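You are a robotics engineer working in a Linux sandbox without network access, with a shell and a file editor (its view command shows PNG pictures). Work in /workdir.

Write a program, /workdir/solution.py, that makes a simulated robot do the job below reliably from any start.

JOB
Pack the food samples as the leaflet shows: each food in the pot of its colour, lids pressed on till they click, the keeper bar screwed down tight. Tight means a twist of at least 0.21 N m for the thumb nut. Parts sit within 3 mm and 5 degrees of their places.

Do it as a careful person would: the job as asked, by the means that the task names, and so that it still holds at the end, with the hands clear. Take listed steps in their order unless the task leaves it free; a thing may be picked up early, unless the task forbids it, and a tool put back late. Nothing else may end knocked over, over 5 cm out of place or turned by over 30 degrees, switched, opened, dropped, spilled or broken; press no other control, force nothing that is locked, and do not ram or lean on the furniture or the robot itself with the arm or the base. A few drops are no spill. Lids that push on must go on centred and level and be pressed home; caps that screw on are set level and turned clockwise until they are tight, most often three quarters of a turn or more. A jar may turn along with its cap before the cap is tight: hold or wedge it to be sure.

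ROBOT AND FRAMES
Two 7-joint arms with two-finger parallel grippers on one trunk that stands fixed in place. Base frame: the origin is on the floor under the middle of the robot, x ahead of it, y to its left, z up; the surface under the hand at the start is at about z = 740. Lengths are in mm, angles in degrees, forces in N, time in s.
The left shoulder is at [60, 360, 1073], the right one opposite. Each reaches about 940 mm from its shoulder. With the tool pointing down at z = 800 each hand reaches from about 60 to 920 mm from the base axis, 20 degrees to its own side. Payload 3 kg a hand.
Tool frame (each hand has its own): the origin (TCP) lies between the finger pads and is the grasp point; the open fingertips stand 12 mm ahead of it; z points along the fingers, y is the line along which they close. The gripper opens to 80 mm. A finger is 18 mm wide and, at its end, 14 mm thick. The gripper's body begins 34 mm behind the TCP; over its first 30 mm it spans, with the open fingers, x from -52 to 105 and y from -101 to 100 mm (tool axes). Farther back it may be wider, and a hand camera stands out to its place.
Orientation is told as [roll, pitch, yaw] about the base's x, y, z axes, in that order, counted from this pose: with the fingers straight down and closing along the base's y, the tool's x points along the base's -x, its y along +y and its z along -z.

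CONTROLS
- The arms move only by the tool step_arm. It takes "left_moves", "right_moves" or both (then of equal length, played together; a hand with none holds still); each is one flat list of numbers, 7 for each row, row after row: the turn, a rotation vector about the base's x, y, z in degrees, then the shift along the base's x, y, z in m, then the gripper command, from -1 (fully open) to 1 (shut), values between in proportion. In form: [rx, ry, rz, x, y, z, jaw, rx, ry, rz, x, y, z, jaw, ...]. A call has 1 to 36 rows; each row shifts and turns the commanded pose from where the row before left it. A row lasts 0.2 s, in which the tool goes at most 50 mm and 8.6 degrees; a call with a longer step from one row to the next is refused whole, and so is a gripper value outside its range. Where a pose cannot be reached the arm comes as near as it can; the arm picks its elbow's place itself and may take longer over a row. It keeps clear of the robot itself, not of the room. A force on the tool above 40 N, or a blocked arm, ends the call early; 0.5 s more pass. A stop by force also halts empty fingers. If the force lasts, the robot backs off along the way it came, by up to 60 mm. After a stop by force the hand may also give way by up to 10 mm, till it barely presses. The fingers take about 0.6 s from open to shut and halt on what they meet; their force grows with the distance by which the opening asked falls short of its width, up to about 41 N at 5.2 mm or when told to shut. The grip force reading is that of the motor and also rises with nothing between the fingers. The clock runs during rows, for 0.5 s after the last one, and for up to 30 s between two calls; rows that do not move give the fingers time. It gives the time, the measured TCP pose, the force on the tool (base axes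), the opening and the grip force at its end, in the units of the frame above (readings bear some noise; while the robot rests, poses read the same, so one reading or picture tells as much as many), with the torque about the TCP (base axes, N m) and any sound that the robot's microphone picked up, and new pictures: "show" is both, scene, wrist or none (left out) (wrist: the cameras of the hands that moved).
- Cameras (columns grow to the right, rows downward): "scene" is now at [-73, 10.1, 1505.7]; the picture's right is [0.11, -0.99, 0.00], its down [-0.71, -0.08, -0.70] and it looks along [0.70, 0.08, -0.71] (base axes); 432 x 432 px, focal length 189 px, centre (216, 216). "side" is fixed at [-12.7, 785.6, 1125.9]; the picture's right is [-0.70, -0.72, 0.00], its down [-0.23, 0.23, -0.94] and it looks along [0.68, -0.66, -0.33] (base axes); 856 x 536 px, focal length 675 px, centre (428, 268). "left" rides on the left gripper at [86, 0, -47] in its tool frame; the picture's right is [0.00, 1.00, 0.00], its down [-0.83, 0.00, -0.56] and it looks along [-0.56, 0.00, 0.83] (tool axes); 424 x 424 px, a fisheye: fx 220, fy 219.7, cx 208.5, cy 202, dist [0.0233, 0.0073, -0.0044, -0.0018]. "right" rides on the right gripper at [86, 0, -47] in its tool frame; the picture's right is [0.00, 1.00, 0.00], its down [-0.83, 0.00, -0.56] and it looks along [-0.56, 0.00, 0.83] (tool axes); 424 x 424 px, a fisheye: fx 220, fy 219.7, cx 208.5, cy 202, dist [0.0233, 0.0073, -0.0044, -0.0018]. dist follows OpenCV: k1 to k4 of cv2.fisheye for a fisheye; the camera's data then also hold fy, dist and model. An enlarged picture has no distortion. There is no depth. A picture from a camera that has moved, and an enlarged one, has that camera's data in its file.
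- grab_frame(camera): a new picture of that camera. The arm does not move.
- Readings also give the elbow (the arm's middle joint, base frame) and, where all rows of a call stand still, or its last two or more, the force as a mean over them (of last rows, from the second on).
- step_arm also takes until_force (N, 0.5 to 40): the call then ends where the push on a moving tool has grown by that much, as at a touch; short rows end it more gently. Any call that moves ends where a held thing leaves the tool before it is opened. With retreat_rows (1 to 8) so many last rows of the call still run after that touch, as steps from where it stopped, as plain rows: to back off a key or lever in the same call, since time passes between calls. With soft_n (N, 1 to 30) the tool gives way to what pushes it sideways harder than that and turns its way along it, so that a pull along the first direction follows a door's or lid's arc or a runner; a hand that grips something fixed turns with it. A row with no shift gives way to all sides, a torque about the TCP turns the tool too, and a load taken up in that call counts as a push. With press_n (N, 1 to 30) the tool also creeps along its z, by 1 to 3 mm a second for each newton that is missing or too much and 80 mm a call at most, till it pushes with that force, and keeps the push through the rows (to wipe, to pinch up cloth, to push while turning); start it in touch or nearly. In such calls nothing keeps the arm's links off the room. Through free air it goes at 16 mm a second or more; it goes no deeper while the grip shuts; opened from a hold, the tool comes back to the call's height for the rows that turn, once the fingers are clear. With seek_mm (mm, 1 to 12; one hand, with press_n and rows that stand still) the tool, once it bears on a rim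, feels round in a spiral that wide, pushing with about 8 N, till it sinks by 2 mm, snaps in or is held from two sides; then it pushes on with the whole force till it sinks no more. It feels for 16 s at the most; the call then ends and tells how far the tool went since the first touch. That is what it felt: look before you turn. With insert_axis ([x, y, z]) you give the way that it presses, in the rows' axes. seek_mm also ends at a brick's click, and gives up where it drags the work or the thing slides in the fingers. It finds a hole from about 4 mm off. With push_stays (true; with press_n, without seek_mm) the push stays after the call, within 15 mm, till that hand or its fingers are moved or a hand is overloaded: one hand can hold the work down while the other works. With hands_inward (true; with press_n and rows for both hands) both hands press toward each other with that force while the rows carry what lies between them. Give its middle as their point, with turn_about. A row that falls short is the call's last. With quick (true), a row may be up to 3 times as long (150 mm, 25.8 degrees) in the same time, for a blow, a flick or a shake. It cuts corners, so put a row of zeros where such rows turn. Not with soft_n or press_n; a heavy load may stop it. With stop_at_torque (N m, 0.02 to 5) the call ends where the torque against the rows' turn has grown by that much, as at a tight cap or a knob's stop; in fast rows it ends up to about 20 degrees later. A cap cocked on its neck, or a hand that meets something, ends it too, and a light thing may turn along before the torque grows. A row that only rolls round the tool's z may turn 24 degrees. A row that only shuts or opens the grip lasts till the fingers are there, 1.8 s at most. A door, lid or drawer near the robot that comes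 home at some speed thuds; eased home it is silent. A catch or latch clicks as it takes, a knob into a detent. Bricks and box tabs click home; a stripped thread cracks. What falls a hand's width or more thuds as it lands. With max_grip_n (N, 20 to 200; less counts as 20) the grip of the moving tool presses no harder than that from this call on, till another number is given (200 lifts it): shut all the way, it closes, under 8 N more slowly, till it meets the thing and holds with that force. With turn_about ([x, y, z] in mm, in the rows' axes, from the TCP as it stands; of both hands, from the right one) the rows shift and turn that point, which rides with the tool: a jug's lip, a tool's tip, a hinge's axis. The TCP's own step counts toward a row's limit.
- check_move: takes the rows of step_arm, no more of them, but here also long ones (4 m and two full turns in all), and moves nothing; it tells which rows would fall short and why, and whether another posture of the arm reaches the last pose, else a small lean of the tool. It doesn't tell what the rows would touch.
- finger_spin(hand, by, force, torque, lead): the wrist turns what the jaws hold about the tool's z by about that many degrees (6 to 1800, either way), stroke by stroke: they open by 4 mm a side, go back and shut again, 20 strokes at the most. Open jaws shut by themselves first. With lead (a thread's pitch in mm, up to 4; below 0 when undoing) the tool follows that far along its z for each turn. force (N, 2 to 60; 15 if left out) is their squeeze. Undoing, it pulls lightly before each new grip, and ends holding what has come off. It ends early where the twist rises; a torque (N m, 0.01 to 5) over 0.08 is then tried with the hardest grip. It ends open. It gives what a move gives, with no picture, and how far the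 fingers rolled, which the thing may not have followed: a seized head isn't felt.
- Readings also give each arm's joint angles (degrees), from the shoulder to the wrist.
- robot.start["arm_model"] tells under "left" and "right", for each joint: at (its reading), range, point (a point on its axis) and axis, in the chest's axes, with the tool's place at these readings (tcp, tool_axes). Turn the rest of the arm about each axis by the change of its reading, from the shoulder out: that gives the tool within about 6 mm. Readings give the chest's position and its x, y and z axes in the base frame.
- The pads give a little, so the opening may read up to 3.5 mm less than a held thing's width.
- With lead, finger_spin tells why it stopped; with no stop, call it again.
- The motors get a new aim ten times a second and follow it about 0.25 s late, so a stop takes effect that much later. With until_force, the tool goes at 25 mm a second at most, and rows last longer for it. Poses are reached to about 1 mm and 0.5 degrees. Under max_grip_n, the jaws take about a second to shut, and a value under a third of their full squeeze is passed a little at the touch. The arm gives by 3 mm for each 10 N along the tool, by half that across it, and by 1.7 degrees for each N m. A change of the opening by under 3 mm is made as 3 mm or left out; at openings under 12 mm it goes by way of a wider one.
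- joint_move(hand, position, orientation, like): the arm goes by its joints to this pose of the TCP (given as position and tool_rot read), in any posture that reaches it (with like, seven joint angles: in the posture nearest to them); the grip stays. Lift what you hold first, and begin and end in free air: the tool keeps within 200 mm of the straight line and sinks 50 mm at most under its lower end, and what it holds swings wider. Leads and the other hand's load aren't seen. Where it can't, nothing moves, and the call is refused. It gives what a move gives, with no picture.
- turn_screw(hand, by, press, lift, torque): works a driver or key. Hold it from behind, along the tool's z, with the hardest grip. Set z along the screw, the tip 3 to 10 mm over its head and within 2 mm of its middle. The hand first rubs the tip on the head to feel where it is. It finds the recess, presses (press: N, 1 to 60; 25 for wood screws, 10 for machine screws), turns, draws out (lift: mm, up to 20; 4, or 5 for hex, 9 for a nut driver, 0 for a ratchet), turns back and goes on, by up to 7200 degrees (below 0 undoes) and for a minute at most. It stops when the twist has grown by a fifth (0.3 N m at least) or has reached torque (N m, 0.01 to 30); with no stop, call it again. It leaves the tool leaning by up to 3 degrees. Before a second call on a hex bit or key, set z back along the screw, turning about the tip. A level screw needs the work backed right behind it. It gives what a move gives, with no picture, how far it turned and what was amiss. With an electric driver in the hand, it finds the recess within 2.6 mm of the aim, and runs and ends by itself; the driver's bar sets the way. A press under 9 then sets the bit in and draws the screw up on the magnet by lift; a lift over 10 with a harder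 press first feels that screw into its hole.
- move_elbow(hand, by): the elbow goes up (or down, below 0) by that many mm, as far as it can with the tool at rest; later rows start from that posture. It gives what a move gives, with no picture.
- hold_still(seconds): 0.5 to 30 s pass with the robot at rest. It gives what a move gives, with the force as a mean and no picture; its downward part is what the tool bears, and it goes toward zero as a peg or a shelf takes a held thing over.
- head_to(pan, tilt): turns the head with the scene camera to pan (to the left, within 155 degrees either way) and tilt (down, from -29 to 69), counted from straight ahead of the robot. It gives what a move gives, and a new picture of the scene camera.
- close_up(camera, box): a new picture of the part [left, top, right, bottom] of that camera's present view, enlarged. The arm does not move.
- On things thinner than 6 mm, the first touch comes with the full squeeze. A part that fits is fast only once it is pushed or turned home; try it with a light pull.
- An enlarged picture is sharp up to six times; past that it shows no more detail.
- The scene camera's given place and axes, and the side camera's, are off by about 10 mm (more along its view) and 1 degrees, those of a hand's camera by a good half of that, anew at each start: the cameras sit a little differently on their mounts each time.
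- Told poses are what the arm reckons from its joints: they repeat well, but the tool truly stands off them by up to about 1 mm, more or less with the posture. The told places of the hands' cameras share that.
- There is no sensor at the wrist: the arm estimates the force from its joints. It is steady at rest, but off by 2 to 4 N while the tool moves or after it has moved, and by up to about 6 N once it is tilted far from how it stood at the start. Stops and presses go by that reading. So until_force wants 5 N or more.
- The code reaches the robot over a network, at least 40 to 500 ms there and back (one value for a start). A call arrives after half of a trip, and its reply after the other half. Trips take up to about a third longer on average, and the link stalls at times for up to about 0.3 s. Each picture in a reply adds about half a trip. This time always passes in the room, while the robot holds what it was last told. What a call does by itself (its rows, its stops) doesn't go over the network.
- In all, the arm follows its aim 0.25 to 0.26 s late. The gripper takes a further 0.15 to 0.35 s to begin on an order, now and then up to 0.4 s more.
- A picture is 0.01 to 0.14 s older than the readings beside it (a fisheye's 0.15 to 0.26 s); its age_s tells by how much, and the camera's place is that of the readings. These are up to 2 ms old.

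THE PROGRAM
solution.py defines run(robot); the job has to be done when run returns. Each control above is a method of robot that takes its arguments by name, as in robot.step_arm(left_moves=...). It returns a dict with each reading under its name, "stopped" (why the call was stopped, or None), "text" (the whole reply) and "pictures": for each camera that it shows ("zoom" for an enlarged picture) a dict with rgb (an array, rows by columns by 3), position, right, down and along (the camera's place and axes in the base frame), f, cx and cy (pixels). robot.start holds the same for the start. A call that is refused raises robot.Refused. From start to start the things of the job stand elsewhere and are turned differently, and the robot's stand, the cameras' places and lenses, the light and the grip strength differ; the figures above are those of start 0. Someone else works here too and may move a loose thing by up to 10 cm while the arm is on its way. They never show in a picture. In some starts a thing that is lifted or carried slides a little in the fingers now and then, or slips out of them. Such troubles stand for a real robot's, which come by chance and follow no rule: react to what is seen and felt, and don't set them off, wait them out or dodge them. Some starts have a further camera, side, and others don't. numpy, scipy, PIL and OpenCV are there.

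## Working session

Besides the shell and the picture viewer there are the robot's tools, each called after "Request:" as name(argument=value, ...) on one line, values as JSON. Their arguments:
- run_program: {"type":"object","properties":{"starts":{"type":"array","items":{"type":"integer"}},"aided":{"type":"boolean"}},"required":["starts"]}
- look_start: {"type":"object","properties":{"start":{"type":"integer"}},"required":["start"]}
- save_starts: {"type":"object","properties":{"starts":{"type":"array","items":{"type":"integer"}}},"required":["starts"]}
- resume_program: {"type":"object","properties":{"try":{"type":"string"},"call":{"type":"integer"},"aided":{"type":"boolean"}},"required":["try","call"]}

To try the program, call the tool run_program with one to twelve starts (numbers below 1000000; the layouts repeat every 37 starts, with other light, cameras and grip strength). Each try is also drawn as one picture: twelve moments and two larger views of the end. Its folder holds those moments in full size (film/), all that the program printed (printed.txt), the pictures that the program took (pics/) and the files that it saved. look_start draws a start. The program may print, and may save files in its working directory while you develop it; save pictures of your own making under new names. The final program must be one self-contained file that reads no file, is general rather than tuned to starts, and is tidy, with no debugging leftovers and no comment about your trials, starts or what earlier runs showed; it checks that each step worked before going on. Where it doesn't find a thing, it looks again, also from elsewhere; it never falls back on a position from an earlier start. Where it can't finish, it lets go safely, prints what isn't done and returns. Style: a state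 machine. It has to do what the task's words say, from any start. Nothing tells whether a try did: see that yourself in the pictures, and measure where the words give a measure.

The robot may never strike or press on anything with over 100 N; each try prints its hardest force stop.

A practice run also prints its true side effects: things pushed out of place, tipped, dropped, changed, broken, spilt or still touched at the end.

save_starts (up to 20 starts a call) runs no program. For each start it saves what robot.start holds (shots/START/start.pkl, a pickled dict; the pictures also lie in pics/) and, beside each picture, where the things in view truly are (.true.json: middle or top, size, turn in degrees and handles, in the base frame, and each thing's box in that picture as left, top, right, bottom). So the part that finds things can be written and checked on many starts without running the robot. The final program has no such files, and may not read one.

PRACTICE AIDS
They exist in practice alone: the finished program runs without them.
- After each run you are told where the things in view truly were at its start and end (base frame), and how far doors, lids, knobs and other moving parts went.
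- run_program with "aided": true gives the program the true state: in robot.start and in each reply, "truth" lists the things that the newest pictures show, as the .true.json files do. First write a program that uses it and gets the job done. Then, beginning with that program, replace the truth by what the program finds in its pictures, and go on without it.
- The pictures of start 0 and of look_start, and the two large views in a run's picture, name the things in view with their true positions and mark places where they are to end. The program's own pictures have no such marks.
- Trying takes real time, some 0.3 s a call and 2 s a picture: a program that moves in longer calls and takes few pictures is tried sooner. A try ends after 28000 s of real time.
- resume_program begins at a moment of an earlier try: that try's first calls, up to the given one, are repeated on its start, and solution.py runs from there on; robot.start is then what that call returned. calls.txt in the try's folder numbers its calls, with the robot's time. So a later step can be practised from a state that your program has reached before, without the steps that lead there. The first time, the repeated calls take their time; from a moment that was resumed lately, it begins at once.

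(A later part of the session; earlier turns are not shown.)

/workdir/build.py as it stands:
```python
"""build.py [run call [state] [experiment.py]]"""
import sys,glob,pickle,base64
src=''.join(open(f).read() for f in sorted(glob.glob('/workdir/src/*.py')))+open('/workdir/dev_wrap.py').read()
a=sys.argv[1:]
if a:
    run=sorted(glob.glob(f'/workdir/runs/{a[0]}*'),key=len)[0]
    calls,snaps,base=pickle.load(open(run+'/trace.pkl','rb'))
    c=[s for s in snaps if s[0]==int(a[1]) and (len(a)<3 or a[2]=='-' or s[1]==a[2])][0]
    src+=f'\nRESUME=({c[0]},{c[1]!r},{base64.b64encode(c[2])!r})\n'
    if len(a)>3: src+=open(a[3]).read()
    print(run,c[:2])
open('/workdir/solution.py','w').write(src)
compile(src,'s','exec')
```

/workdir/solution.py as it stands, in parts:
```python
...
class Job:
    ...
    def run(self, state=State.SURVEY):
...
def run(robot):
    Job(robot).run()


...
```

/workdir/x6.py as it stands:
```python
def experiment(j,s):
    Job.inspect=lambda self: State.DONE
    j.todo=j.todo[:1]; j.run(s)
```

```bash
cd /workdir; cut -c1-190 runs/031_start14/log.txt | grep -v "carrier 4"; python3 build.py 025_start15 92 SEARCH x6.py
```

```text
[48] SEARCH  t=0
   [54] lost orange pot 90:[755. 524. 740.] y-130 1.02 180:[751. 522. 740.] y-0 0.63
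   [60] lost orange pot 90:[756. 523. 740.] y-130 1.47 180:[758. 525. 740.] y-0 1.04
[60] APPROACH  t=138
   [60] plan orange pot 90 left 56.05 <[755. 522. 771.] y50 l-12> <[778. 584. 775.] y110 l48> [780. 580. 740.]
   [62] score 0.69
   [62] sight orange pot [755.64 523.13 740.  ] [-0.22 -0.04  0.  ] -129.92 True
[62] GRASP  t=149
   [64] support 0.81 96
   [64] sight orange pot [756.2  523.55 740.  ] [0.56 0.42 0.  ] -130.00 True
   [67] gripped 49.20 49.69 24.80 [0.73 0.37 0.  ]
   [68] held [ 5.87 -0.22 30.54] [ 0.16 -0.4   0.  ] -1.17 0.67 73
[70] CARRY  t=164
[72] SET_DOWN  t=168
   [74] set down -0.46 [1.6 0.1 1. ]
   [75] released [2.  0.2 0.3] 65.20 
[77] APPROACH  t=179
   [77] plan orange pot 0 left 1.40 <[780. 580. 782.] y17 l0> <[634.  37. 789.] y-25 l0> None
   [79] score 0.83
   [79] sight orange pot [776.75 593.48 740.  ] [ 0.   -0.01  0.  ] -0.00 True
[79] GRASP  t=186
   [81] support 0.78 96
   [81] sight orange pot [777.07 593.62 740.  ] [0.32 0.14 0.  ] -0.00 True
   [84] gripped 49.20 49.79 24.60 [ 0.53  0.28 -0.1 ]
   [85] held [ 0.75  0.07 41.9 ] [-0.2   0.12  0.  ] 0.00 0.57 77
[87] CARRY  t=201
   [89] in hand [-0.38  0.03  0.43] 0.21 0.93 0.80 75 49.20
[89] SEAT  t=206
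   [94] hop [0. 0. 0.] -4.60 [ 0.64 -0.61] [ 0.7 -1.2 -0.7]
   [96] down -0.20 [1.4 1.5 4.7]
   [97] released [ 0.7  0.2 -0.4] 58.00 
[99] CHECK  t=221
   [100] check orange pot [ 0.48 -0.93  0.  ] 0.68
[100] CHOOSE  t=222
[100] INSPECT  t=222
/workdir/runs/025_start15 (92, 'SEARCH')
```

Request:
resume_program(try="runs/025_start15", call=92)

```text
start 15: the program ran to its end; ended at 358 s after 70 calls; force stops 0; side effects: none; picture: runs/032_start15/film.png
truly, at the start (base frame, mm): sample carrier middle [600.0, 112.0, 782.0], turned -82.0 degrees; white sample pot middle [766.0, 500.0, 762.0], turned -70.0 degrees; rice ball middle [473.0, -269.0, 756.0], turned -78.0 degrees; brown sample pot middle [589.0, 320.0, 762.0], turned -96.0 degrees; chicken bite middle [546.0, -200.0, 755.0], turned -64.0 degrees; orange sample pot middle [776.0, 380.0, 762.0], turned 51.0 degrees; carrot round middle [479.0, -125.0, 755.0], turned -92.0 degrees; yellow sample pot middle [689.0, 376.0, 762.0], turned 120.0 degrees; small corn round middle [476.0, -197.0, 754.0], turned -85.0 degrees; green sample pot middle [568.0, 530.0, 762.0], turned 79.0 degrees; chayote cube middle [549.0, -128.0, 755.0], turned -71.0 degrees; red sample pot middle [396.0, 425.0, 762.0], turned -52.0 degrees; watermelon cube middle [543.0, -272.0, 755.0], turned -57.0 degrees; keeper bar middle [657.0, -193.0, 757.0], turned -88.0 degrees; pot lid middle [423.0, 545.0, 747.0], turned 24.0 degrees; pot lid middle [411.0, 153.0, 747.0], turned -71.0 degrees
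truly, at the end (base frame, mm): sample carrier middle [600.0, 112.0, 782.0], turned -82.0 degrees; white sample pot middle [634.0, 198.0, 769.0], turned -176.0 degrees; rice ball middle [473.0, -269.0, 756.0], turned -78.0 degrees; brown sample pot middle [644.0, 117.0, 769.0], turned -92.0 degrees; chicken bite middle [546.0, -200.0, 755.0], turned -64.0 degrees; orange sample pot middle [656.0, 36.0, 769.0], turned 44.0 degrees; carrot round middle [479.0, -125.0, 755.0], turned -92.0 degrees; yellow sample pot middle [689.0, 376.0, 762.0], turned 120.0 degrees; small corn round middle [476.0, -197.0, 754.0], turned -85.0 degrees; green sample pot middle [568.0, 530.0, 762.0], turned 79.0 degrees; chayote cube middle [549.0, -128.0, 755.0], turned -71.0 degrees; red sample pot middle [396.0, 425.0, 762.0], turned -52.0 degrees; watermelon cube middle [543.0, -272.0, 755.0], turned -57.0 degrees; keeper bar middle [657.0, -193.0, 757.0], turned -88.0 degrees; pot lid middle [423.0, 545.0, 747.0], turned 24.0 degrees; pot lid middle [411.0, 153.0, 747.0], turned -71.0 degrees
```

```bash
cd /workdir; cut -c1-170 runs/032_start15/log.txt | grep -E "lost|plan|score|!!|set down|held"; python3 build.py 025_start17 589 TIGHTEN; cat >> solution.py <<'E'
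def experiment(j,s):
    j.part.frame,j.part.seated=j.seat_frame,True
    j.loose_lids=j.bench.lids[:2]
    j.run(s)
E
```

```text
   [98] lost white pot 90:[812. 529. 740.] y33 1.26 180:[816. 531. 740.] y-0 0.69
   [104] lost white pot 90:[811. 529. 740.] y33 1.76 180:[814. 530. 740.] y-0 0.99 0:[807. 282. 740.] y-0 0.35 90:[652. 778. 740.] y-0 0.30 90:[467. 777. 740.] y-180 0.28
   [104] plan white pot 90 left 90.20 <[811. 529. 770.] y33 l0> <[720. 520. 770.] y-147 l0> [720. 520. 740.]
   [106] score 0.92
   [112] held [-0.56 -0.57 29.2 ] [ 0.46 -0.46  0.  ] -0.18 0.97 40
   [118] set down 0.30 [-1.6 -0.1  2.7]
   [121] plan white pot 90 left 35.69 <[717. 519. 772.] y33 l-30> <[720. 527. 771.] y93 l48> [720. 520. 740.]
   [123] score 0.89
   [129] held [13.77 -0.17 29.46] [-0.03 -1.31  0.  ] 1.88 0.79 66
   [135] set down 0.50 [-0.5 -0.4  2.7]
   [138] plan white pot 0 left 1.38 <[721. 519. 782.] y43 l0> <[635. 198. 789.] y38 l0> None
   [140] score 0.96
   [146] held [-0.6  -0.33 42.3 ] [-0.02  0.24  0.  ] 0.00 0.75 77
/workdir/runs/025_start17 (589, 'TIGHTEN')
```

Request:
resume_program(try="runs/025_start17", call=589)

```text
start 17: the program ran to its end; ended at 1501 s after 101 calls; force stops 0; side effects: none; picture: runs/033_start17/film.png
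truly, at the start (base frame, mm): sample carrier middle [614.0, 136.0, 782.0], turned -92.0 degrees; white sample pot middle [723.0, 457.0, 762.0], turned -24.0 degrees; rice ball middle [456.0, -250.0, 756.0], turned -75.0 degrees; brown sample pot middle [428.0, 120.0, 762.0], turned 31.0 degrees; chicken bite middle [524.0, -176.0, 755.0], turned -61.0 degrees; orange sample pot middle [503.0, 552.0, 762.0], turned 125.0 degrees; carrot round middle [452.0, -105.0, 755.0], turned -89.0 degrees; yellow sample pot middle [693.0, 334.0, 762.0], turned -90.0 degrees; small corn round middle [454.0, -177.0, 754.0], turned -82.0 degrees; green sample pot middle [662.0, 584.0, 762.0], turned 71.0 degrees; chayote cube middle [522.0, -104.0, 755.0], turned -68.0 degrees; red sample pot middle [613.0, 458.0, 762.0], turned 163.0 degrees; watermelon cube middle [526.0, -248.0, 755.0], turned -54.0 degrees; keeper bar middle [666.0, -198.0, 757.0], turned -82.0 degrees; pot lid middle [401.0, 593.0, 747.0], turned 51.0 degrees; pot lid middle [428.0, 405.0, 747.0], turned 45.0 degrees
truly, at the end (base frame, mm): sample carrier middle [612.0, 139.0, 782.0], turned -92.0 degrees; white sample pot middle [662.0, 219.0, 769.0], turned 4.0 degrees; rice ball middle [656.0, 219.0, 763.0], turned -85.0 degrees; brown sample pot middle [659.0, 138.0, 770.0], turned 39.0 degrees; chicken bite middle [663.0, 134.0, 763.0], turned -97.0 degrees; orange sample pot middle [656.0, 56.0, 770.0], turned 116.0 degrees; carrot round middle [656.0, 56.0, 762.0], turned -94.0 degrees; yellow sample pot middle [571.0, 223.0, 770.0], turned -93.0 degrees; small corn round middle [566.0, 222.0, 762.0], turned -65.0 degrees; green sample pot middle [566.0, 141.0, 770.0], turned 49.0 degrees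; chayote cube middle [564.0, 138.0, 762.0], turned -89.0 degrees; red sample pot middle [562.0, 58.0, 769.0], turned 144.0 degrees; watermelon cube middle [566.0, 60.0, 762.0], turned -5.0 degrees; keeper bar middle [613.0, 139.0, 801.0], turned -93.0 degrees; pot lid middle [571.0, 224.0, 790.0], turned 48.0 degrees; pot lid middle [567.0, 141.0, 790.0], turned 23.0 degrees
```

```bash
cd /workdir && ls runs | tail -15 && cat runs/033_start17/log.txt | tail -80
```

```text
025_start16
025_start17
025_start2
025_start4
025_start6
025_start7
025_start9
026_start5
027_start5
028_start16
029_start5
030_start17
031_start14
032_start15
033_start17
[589] TIGHTEN  t=0
   [604] stroke 61.80 41.90 [-0.02  0.2   0.24  0.13  0.22  0.28  0.19  0.07] 0.34 5.80 [613.7 136.6 818.5] 0 0
   [605] carrier 4 [-1.25  0.53  0.  ] -0.01 0.60 410
   [610] << step_arm None heard: pop, pop
   [611] << step_arm None heard: snap, snap
   [619] stroke 41.90 21.80 [0.1  0.14 0.1  0.13 0.2  0.12 0.12 0.1 ] 0.10 7.40 [612.5 136.2 818.1] 2 2
   [620] carrier 4 [-0.82  0.11  0.  ] 0.25 0.64 391
   [632] stroke 21.80 9.50 [0.19 0.24 0.15 0.38 0.63] 0.33 10.60 [611.5 136.1 818.2] 2 2
   [633] carrier 4 [ 0.06 -0.26  0.  ] -0.07 0.63 386
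   [637] << step_arm None heard: pop
   [639] << step_arm None heard: snap
   [647] << step_arm None heard: pop
   [648] << step_arm None heard: pop
   [648] stroke 9.50 -10.60 [ 0.23  0.05  0.1   0.15  0.02 -0.06  0.11  0.17] 0.47 18.80 [612.3 138.5 818.1] 5 3
   [649] carrier 4 [0.32 2.06 0.  ] 0.01 0.62 399
   [651] << step_arm None heard: snap, snap
   [654] << step_arm None heard: pop, pop
   [655] << step_arm None heard: snap, snap
   [655] stroke -10.60 -12.60 [0.63] 1.00 23.10 [612.7 137.9 818.1] 7 7
   [656] carrier 4 [0.23 0.06 0.  ] 0.02 0.56 388
   [660] << step_arm None heard: pop
   [662] << step_arm None heard: snap
   [663] << step_arm None heard: pop, pop
   [664] << step_arm None heard: snap, snap
   [664] stroke -12.60 -14.30 [1.31] 1.05 26.00 [612.9 138.2 818.2] 10 10
   [665] carrier 4 [-0.   -0.05  0.  ] 0.04 0.57 387
   [673] stroke -14.30 -16.90 [1.08] 1.34 30.80 [612.7 138.6 817.9] 10 10
   [674] carrier 4 [-0.08  0.24  0.  ] -0.03 0.60 387
[677] CHOOSE  t=1469
[677] PRESS_AGAIN  t=1469
   [680] << step_arm stopped in row 22 (left hand): the force on the tool changed by as much as was asked; the commanded pose now lies on the row's line, as far along as the tool got heard: pop, pop
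   [680] pressed again [0.98 1.03 0.3 ] [ 1.3 -1.7  2.6] pop, popheard: snap, snapheard: pop, pop
   [681] << step_arm None heard: snap, snap
[682] CHOOSE  t=1482
[682] PRESS_AGAIN  t=1482
   [685] << step_arm stopped in row 19 (left hand): the force on the tool changed by as much as was asked; the commanded pose now lies on the row's line, as far along as the tool got
   [685] pressed again [-0.41 -0.05  0.5 ] [ 1.  -0.1  0.6] ap, snapheard: pop, popheard: snap, snap
[687] CHOOSE  t=1493
[687] INSPECT  t=1493
   [689] carrier 4 [ 0.41 -0.12  0.  ] -0.08 0.79 588
   [689] inspect lid 0.66 0.8 lid 0.83 1.9 lid 0.56 1.3 lid 0.60 0.3 lid 0.75 0.2 lid 0.81 1.3 bar 0.89 0.2 nut 0.87 0.2
```

```bash
cd /workdir && wc -l src/* && cat src/a_head* src/b_arm* src/c_view*
```

```text
  103 src/a_head.py
  192 src/b_arm.py
  140 src/c_view.py
  193 src/d_shapes.py
  465 src/e_bench.py
  279 src/f_plan.py
  604 src/g_job.py
 1976 total
"""Pack the food samples as the leaflet shows.

Order of work: six pots into the carrier, each food into the pot of its colour, six lids,
the keeper bar, the thumb nut.  Lengths are in mm, angles in degrees, forces in N.
"""
from collections import namedtuple
from contextlib import suppress
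from dataclasses import dataclass, field, replace
from enum import Enum, auto
from functools import lru_cache

import cv2
import numpy as np
from scipy.optimize import least_squares
from scipy.spatial.transform import Rotation

TABLE = 740.0
UP = np.array([0.0, 0.0, 1.0])


class Trouble(Exception):
    """A step did not work out; the job recovers and tries it again."""


# ---------------------------------------------------------------- geometry

def turn(yaw, pitch=0.0):
    """Rotation by pitch about y, then by yaw about z."""
    a, b = np.radians([yaw, pitch])
    ca, sa, cb, sb = np.cos(a), np.sin(a), np.cos(b), np.sin(b)
    return np.array([[ca * cb, -sa, ca * sb], [sa * cb, ca, sa * sb], [-sb, 0.0, cb]])


def wrap(angle, period=360.0):
    return (angle + period / 2) % period - period / 2


def unit(vectors):
    return vectors / np.maximum(np.linalg.norm(vectors, axis=-1, keepdims=True), 1e-9)


def apart(a, b):
    """Horizontal distance."""
    return float(np.hypot(a[0] - b[0], a[1] - b[1]))


def lattice(*axes):
    return np.stack(np.meshgrid(*axes, indexing="ij"), -1).reshape(-1, len(axes)).astype(float)


def spread(reach, step):
    count = int(round(reach / step))
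    return np.arange(-count, count + 1) * step


def ring(radius, z, count=32, centre=(0.0, 0.0)):
    a = (np.arange(count) + 0.5) * 2 * np.pi / count
    return np.stack([centre[0] + radius * np.cos(a), centre[1] + radius * np.sin(a),
                     np.full(count, float(z))], 1)


def ring_edge(radius, z, count=32, centre=(0.0, 0.0)):
    """Rows of (point, tangent) along a level circle."""
    points = ring(radius, z, count, centre)
    return np.hstack([points, np.cross(UP, points - [*centre, z]) / radius])


def line_edge(a, b, count):
    """Rows of (point, tangent) along a straight edge."""
    a, b = np.array(a, float), np.array(b, float)
    share = (np.arange(count)[:, None] + 0.5) / count
    return np.hstack([a + share * (b - a), np.tile(unit(b - a), (count, 1))])


@dataclass(frozen=True, eq=False)
class Frame:
    """A place and its axes."""
    p: np.ndarray
    axes: np.ndarray

    @staticmethod
    def at(x, y, z, yaw=0.0, pitch=0.0):
        return Frame(np.array([x, y, z], float), turn(yaw, pitch))

    @property
    def yaw(self):
        return float(np.degrees(np.arctan2(-self.axes[0, 1], self.axes[1, 1])))

    def out(self, points):
        return np.asarray(points, float) @ self.axes.T + self.p

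    def into(self, points):
        return (np.asarray(points, float) - self.p) @ self.axes

    def moved(self, shift):
        return Frame(self.p + shift, self.axes)

    def __matmul__(self, inner):
        return Frame(self.out(inner.p), self.axes @ inner.axes)

    def inverse(self):
        return Frame(-self.p @ self.axes, self.axes.T)


# ---------------------------------------------------------------- arms

FINGERS_DOWN = np.diag([-1.0, 1.0, -1.0])
FINGERTIP = 12.5        # ahead of the TCP
CAMERA = (86, 0, -47)   # in the tool frame
STRETCH = 709.0         # farthest the wrist's middle is sent from the shoulder
TOUCH = 8.0             # force at which a feeling move ends
GENTLE = 2.8            # squeeze that holds a food
SURVEY_HEIGHT = TABLE + 320
BODY_BOXES = [((-21, -101, -100), (21, 101, -34)), ((-32, -101, -100), (32, 101, -56)),
              ((-53, -40, -100), (0, 40, -43)), ((0, -18, -110), (70, 18, -60)),
              ((68, -20, -110), (107, 20, -44)), ((-55, -55, -270), (55, 55, -100))]


def finger_boxes(gap):
    """Boxes (low corner, high corner) round both fingers, in the tool frame."""
    boxes = []
    for half, inner, outer, back, front in ((9, 0, 14, -9, FINGERTIP), (10, 2, 21, -20, -9),
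                                            (11, 4, 28, -36, -20)):
        boxes.append(((-half, gap / 2 + inner, back), (half, gap / 2 + outer, front)))
        boxes.append(((-half, -gap / 2 - outer, back), (half, -gap / 2 - inner, front)))
    return boxes


@dataclass(frozen=True, eq=False)
class Pose:
    """A pose of the tool.  Lean tips the fingers toward the camera's side and keeps the jaws level."""
    p: np.ndarray
    yaw: float = 0.0
    lean: float = 0.0

    @property
    def frame(self):
        return Frame(self.p, turn(self.yaw, self.lean) @ FINGERS_DOWN)

    def raised(self, by):
        return replace(self, p=self.p + by * UP)

    def at_height(self, z):
        return self.raised(z - self.p[2])

    def backed(self, by):
        return replace(self, p=self.frame.out([0, 0, -by]))

    def steps_to(self, goal, stride, swing=8.0):
        count = int(np.ceil(max(np.linalg.norm(goal.p - self.p) / stride,
                                np.hypot(goal.yaw - self.yaw, goal.lean - self.lean) / swing, 1)))
        return [Pose(self.p + s * (goal.p - self.p), self.yaw + s * (goal.yaw - self.yaw),
                     self.lean + s * (goal.lean - self.lean)) for s in np.arange(1, count + 1) / count]


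class Arm:
    """One arm: its reach, its moves and its camera."""

    def __init__(self, robot, side):
        self.robot, self.side, self.reply = robot, side, robot.start
        model = robot.start["arm_model"][side]
        self.shoulder = (np.array(robot.start["chest position"])
                         + np.array(model["point"][0]) @ np.array(robot.start["chest axes"]))
        self.sense = -np.sign(np.dot(model["axis"][6], model["tool_axes"][2]))     # of the last joint
        self.roll_range = np.sort(self.sense * np.array(model["range"][6])) + [14, -14]
        self.rest = Pose(np.array([380.0, np.copysign(620.0, self.shoulder[1]), SURVEY_HEIGHT]))
        self.lens = Lens()
        self.opening = min(self.gap, 80.0)
        self.sounds = ""

    def reading(self, name):
        return self.reply[f"{self.side}_{name}"]

    @property
    def gap(self):
        return self.reading("finger_gap")

    @property
    def squeeze(self):
        return self.reading("grasp_force")

    @property
    def twist(self):
        """Torque on the tool about the upright; only its changes are to be trusted."""
        return self.reading("torque")[2]

    @property
    def tool(self):
        """The measured tool frame."""
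        axes = Rotation.from_euler("xyz", self.reading("tool_rot"), degrees=True).as_matrix()
        return Frame(np.array(self.reading("position"), float), axes @ FINGERS_DOWN)

    @property
    def pose(self):
        tool = self.tool
        yaw = self.sense * self.reading("joint angles")[6] + self.bearing(tool.p)
        return Pose(tool.p, yaw + wrap(tool.yaw - yaw), np.degrees(np.arctan2(tool.axes[2, 0], -tool.axes[2, 2])))

    def bearing(self, point):
        return float(np.degrees(np.arctan2(point[1] - self.shoulder[1], point[0] - self.shoulder[0])))

    def roll(self, pose):
        """Turn of the last joint at this pose, counted like the yaw."""
        x, y, _ = pose.frame.into(self.shoulder)
        rough = pose.yaw - self.bearing(pose.p)
        return rough + wrap(np.degrees(np.arctan2(y, x)) - rough)

    def reaches(self, pose, spare=0.0):
        x, y, z = pose.frame.into(self.shoulder)
        return (250 < np.hypot(np.hypot(x, y) - 88, z + 207) < STRETCH + spare
                and self.roll_range[0] - spare < self.roll(pose) < self.roll_range[1] + spare)

    def yaws(self, point, first, period):
        """The yaws first + k * period that the wrist may be able to take at this point."""
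        low, high = self.roll_range + self.bearing(point) + [-30, 30]
        return np.arange(low + (first - low) % period, high, period)

    def call(self, control, **options):
        self.reply = getattr(self.robot, control)(**options)
        self.sounds += " ".join(line for line in self.reply["text"].splitlines() if "heard" in line)
        return self.reply

    def send(self, rows, **options):
        """Send rows of turn and shift.  Returns why the arm stopped early, or None."""
        moves = [float(value) for row in rows for value in (*row[:3], *row[3:] / 1000, 1 - self.opening / 40)]
        reply = self.call("step_arm", **{f"{self.side}_moves": moves}, **options)
        if np.any(rows) and "left the tool" in (reply["stopped"] or ""):
            raise Trouble(f"the {self.side} hand has lost what it held")
        return reply["stopped"] or ("out of reach" if "out of reach" in reply["text"] else None)

    def play(self, poses, **options):
        """Pass through these poses, setting out from where the tool is measured to be."""
        for first in range(0, len(poses), 36):
            frames = [self.tool] + [pose.frame for pose in poses[first:first + 36]]
            stop = self.send([np.append(Rotation.from_matrix(b.axes @ a.axes.T).as_rotvec(degrees=True), b.p - a.p)
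                              for a, b in zip(frames, frames[1:])], **options)
            if stop:
                return stop
        return None

    def go(self, *goals, stride=42.0):
        """Through free air, by way of these poses."""
        poses = []
        for goal in goals:
            poses += (poses[-1] if poses else self.pose).steps_to(goal, stride) + [goal]
        stop = self.play(poses)
        if stop and (self.reply["stopped"] or np.linalg.norm(self.tool.p - goals[-1].p) > 3):
            raise Trouble(f"the {self.side} arm stopped: {stop}")

    def touched(self, stop):
        if stop and not self.reply["stopped"]:
            raise Trouble(f"the {self.side} arm stopped: {stop}")
        return bool(stop)

    def feel(self, goal, force=TOUCH, stride=5.0):
        """Slowly to the goal.  True if something is met on the way."""
        return self.touched(self.play(self.pose.steps_to(goal, stride), until_force=force))

    def settle(self, goal):
        """Feel to the goal and take out what the joints' friction leaves.  True if something is met."""
        for _ in range(3):
            if self.feel(goal):
                return True
            if apart(goal.p, self.tool.p) < 0.3:
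                break
        return False

    def sink(self, depth, stride, **options):
        """Straight down, or up, with no sideways correction.  True if that ends early."""
        count = int(np.ceil(max(abs(depth) / stride, 1)))
        return self.touched(self.send([np.array([0, 0, 0, 0, 0, -depth / count])] * count, **options))

    def jaws(self, opening, **options):
        self.opening = float(np.clip(opening, 0, 80))
        self.send(np.zeros((1, 6)), **options)

    def pinch(self, width):
        """Close on a soft thing a little further each time, till it is just held."""
        for opening in width - np.arange(1.2, 8, 1.0):
            self.jaws(opening, max_grip_n=20)
            note("pinch", opening, self.gap, self.squeeze)
            if self.squeeze > GENTLE:
                return
            self.jaws(opening + 5)      # the jaws do not make small steps

    def untwist(self):
        """Take back the elbow's sideways drift, which would bring the shoulder to its end."""
        if abs(self.reading("joint angles")[2]) > 30:
            before = self.reading("joint angles")
            self.call("move_elbow", hand=self.side, by=200)
            note("untwist", self.side, np.array(before), np.array(self.reading("joint angles")))

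    def look(self):
        self.send(np.zeros((2, 6)), show="wrist")
        return View(self.reply["pictures"][self.side], self.lens, self.tool, self.gap)

# ---------------------------------------------------------------- pictures

TABLE_COLOUR = np.array([164.0, 155.0, 140.0], np.float32)
FISHEYE_RADIUS = 228
TINTS = {       # ranges of hue, saturation and value, with the table balanced to TABLE_COLOUR
    "red": ((-25, 11), (0.3, 1), (35, 999)), "inside red": ((-15, 10), (0.4, 1), (25, 130)),
    "orange": ((11, 31), (0.45, 1), (130, 999)), "inside orange": ((12, 29), (0.6, 1), (58, 150)),
    "brown": ((5, 35), (0.27, 1), (12, 145)), "inside brown": ((5, 35), (0.3, 1), (8, 58)),
    "yellow": ((35, 66), (0.3, 1), (90, 999)), "inside yellow": ((32, 52), (0.5, 1), (40, 150)),
    "green": ((70, 165), (0.22, 1), (40, 999)), "inside green": ((95, 160), (0.3, 1), (20, 110)),
    "white": ((-40, 320), (0, 0.095), (160, 999)), "inside white": ((-40, 320), (0, 0.11), (50, 128)),
    "rim red": ((-15, 10), (0.4, 1), (50, 999)), "rim orange": ((12, 30), (0.58, 1), (80, 999)),
    "rim brown": ((5, 35), (0.25, 0.56), (35, 125)), "rim yellow": ((35, 56), (0.5, 1), (80, 999)),
    "rim green": ((95, 160), (0.3, 1), (40, 999)), "rim white": ((-40, 320), (0, 0.085), (100, 999)),
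    "blue": ((200, 235), (0.38, 1), (70, 999)), "brass": ((28, 62), (0.3, 1), (50, 999)),
    "rice": ((-30, 200), (0, 0.115), (140, 999)), "slate": ((190, 260), (0.08, 0.5), (25, 135)),
    "table": ((21, 53), (0.09, 0.22), (80, 999))}


def tinted(rgb, colour):
    hsv = cv2.cvtColor(np.ascontiguousarray(rgb, np.float32).reshape(-1, 1, 3), cv2.COLOR_RGB2HSV)[:, 0]
    hsv[:, 0] = (hsv[:, 0] + 40) % 360 - 40
    low, high = np.array(TINTS[colour]).T
    return ((hsv >= low) & (hsv <= high)).all(1).reshape(rgb.shape[:-1])


@dataclass
class Lens:
    """What has been learnt about a camera: mounting error and colour cast."""
    error: np.ndarray = field(default_factory=lambda: np.zeros(7))   # shift, turn, focal %
    gain: np.ndarray = None


class View:
    """A picture of a hand camera, with the means to measure in it."""

    def __init__(self, picture, lens, tool, gap):
        self.lens, self.tool, self.gap = lens, tool, gap
        self.raw = picture["rgb"].astype(np.float32)
        left, _, right = np.linalg.svd(np.stack([picture[k] for k in ("right", "down", "along")], 1))
        self.told = Frame(np.array(picture["position"], float), left @ right)
        self.focal = np.array([picture["f"], picture.get("fy", picture["f"])])
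        self.centre = np.array([picture["cx"], picture["cy"]]) - 0.5
        self.bend = np.array(picture["dist"], float)
        self.refresh()

    def mount(self, error):
        self.eye = self.told @ Frame(error[:3], Rotation.from_rotvec(error[3:6], degrees=True).as_matrix())
        self.scale = self.focal * (1 + error[6] / 100)

    def refresh(self):
        """Take up the lens's present data and mask what the hand itself hides."""
        self.mount(self.lens.error)
        self.clear = np.zeros(self.raw.shape[:2], np.uint8)
        cv2.circle(self.clear, tuple(int(c) for c in self.centre), FISHEYE_RADIUS, 1, -1)
        self.clear[:3] = self.clear[:, :3] = self.clear[:, -3:] = 0
        for low, high in finger_boxes(self.gap):
            self.hide(self.tool.out(lattice(*zip(low, high))))
        body = self.project(self.tool.out(lattice([21], np.linspace(-130, 130, 27), [-33])))
        height, width = self.clear.shape
        cv2.fillPoly(self.clear, [np.vstack([body, [width, height], [0, height]]).astype(np.int32)], 0)
        self.rgb = self.raw if self.lens.gain is None else self.raw * self.lens.gain
        self.smooth, self.tensors = cv2.GaussianBlur(self.rgb, (0, 0), 0.7), {}
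        rgb, seen = self.colours(lattice(np.arange(500, 900, 10), self.eye.p[1] + spread(250, 10), [TABLE]))
        table = rgb[seen & tinted(rgb, "table"), 0]
        if self.lens.gain is not None and len(table) > 100:
            exposure = float(np.clip(np.median(table) / TABLE_COLOUR[0], 0.7, 1.4))
            self.rgb, self.smooth = self.rgb / exposure, self.smooth / exposure

    def paint(self, mask, cloud, value):
        """Fill in the outline of a convex body, with a narrow margin."""
        hull = cv2.convexHull(self.project(cloud).round().astype(np.int32))
        cv2.fillConvexPoly(mask, hull, value)
        cv2.polylines(mask, [hull], True, value, 3)

    def hide(self, cloud):
        self.paint(self.clear, cloud, 0)

    def project(self, points):
        q = self.eye.into(points)
        r = np.maximum(np.hypot(q[..., 0], q[..., 1]), 1e-9)
        angle = np.minimum(np.arctan2(r, q[..., 2]), 1.45)
        square, k = angle * angle, self.bend
        bent = angle * (1 + square * (k[0] + square * (k[1] + square * (k[2] + square * k[3]))))
        return q[..., :2] * (bent / r)[..., None] * self.scale + self.centre

    @staticmethod
    def read(image, pixels, mode=cv2.INTER_LINEAR):
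        grid = pixels.astype(np.float32).reshape(len(pixels), -1, 2)
        return cv2.remap(image, grid, None, mode).reshape(pixels.shape[:-1] + image.shape[2:])

    def sees(self, pixels):
        return self.read(self.clear, pixels, cv2.INTER_NEAREST) > 0

    def shows(self, cloud):
        """Whether this body is near and in plain sight."""
        return self.sees(self.project(cloud)).all() and np.linalg.norm(cloud.mean(0) - self.eye.p) < 450

    def colours(self, points):
        """Colours at these points, and whether each is in sight."""
        pixels = self.project(points)
        return self.read(self.smooth, pixels), self.sees(pixels)

    def directions(self, points, tangents):
        """Pixels of edge points, with the directions along and across the edge."""
        pixels = self.project(points)
        along = unit(self.project(points + 0.3 * tangents) - pixels)
        return pixels, along, along[:, ::-1] * [1, -1]

    def edge_score(self, points, tangents, shifts, blur):
        """For each shift: how well the picture's edges back these points, and how many are seen."""
        if blur not in self.tensors:
            gy, gx = np.gradient(cv2.GaussianBlur(self.rgb, (0, 0), blur) * blur, axis=(0, 1))
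            self.tensors[blur] = np.dstack([(gx * gx).sum(2), (gx * gy).sum(2), (gy * gy).sum(2)])
        _, _, across = self.directions(points, tangents)
        pixels = self.project(points + shifts[:, None])
        tensor, seen = self.read(self.tensors[blur], pixels), self.sees(pixels)
        power = (tensor * np.stack([across[:, 0] ** 2, 2 * across.prod(1), across[:, 1] ** 2], 1)).sum(2)
        rest = tensor[..., 0] + tensor[..., 2] - power
        edge = np.maximum(np.sqrt(np.maximum(power, 0)) - 1.5 * np.sqrt(np.maximum(rest, 0)), 0)
        return (edge / (edge + 7.0) * seen).sum(1), seen.sum(1)

    def edges(self, points, tangents, reach):
        """The nearest clear edge across each point: its pixel, normal and contrast (0: unseen)."""
        pixels, along, across = self.directions(points, tangents)
        offsets = spread(reach + 1.25, 0.25)
        line = pixels[:, None] + across[:, None] * offsets[:, None]
        profile = sum(self.read(self.smooth, line + along[:, None] * side) for side in (-1, 0, 1)) / 3
        contrast = np.linalg.norm(profile[:, 6:] - profile[:, :-6], axis=2)
        offsets, rows = offsets[3:-3], np.arange(len(points))
        inner = contrast[:, 2:-2]
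        peak = (inner >= contrast[:, 1:-3]) & (inner >= contrast[:, 3:-1])
        weight = peak * np.sqrt(inner) * np.exp(-(offsets[2:-2] / reach) ** 2)
        best = weight.argmax(1) + 2
        a, b, c = (contrast[rows, best + k] for k in (-2, 0, 2))
        fine = np.clip(0.25 * (a - c) / np.minimum(a - 2 * b + c, -1e-6), -0.5, 0.5)
        found = pixels + across * (offsets[best] + fine)[:, None]
        return found, across, np.where(self.sees(pixels), np.maximum(b * peak.any(1), 1e-3), 0.0)
```

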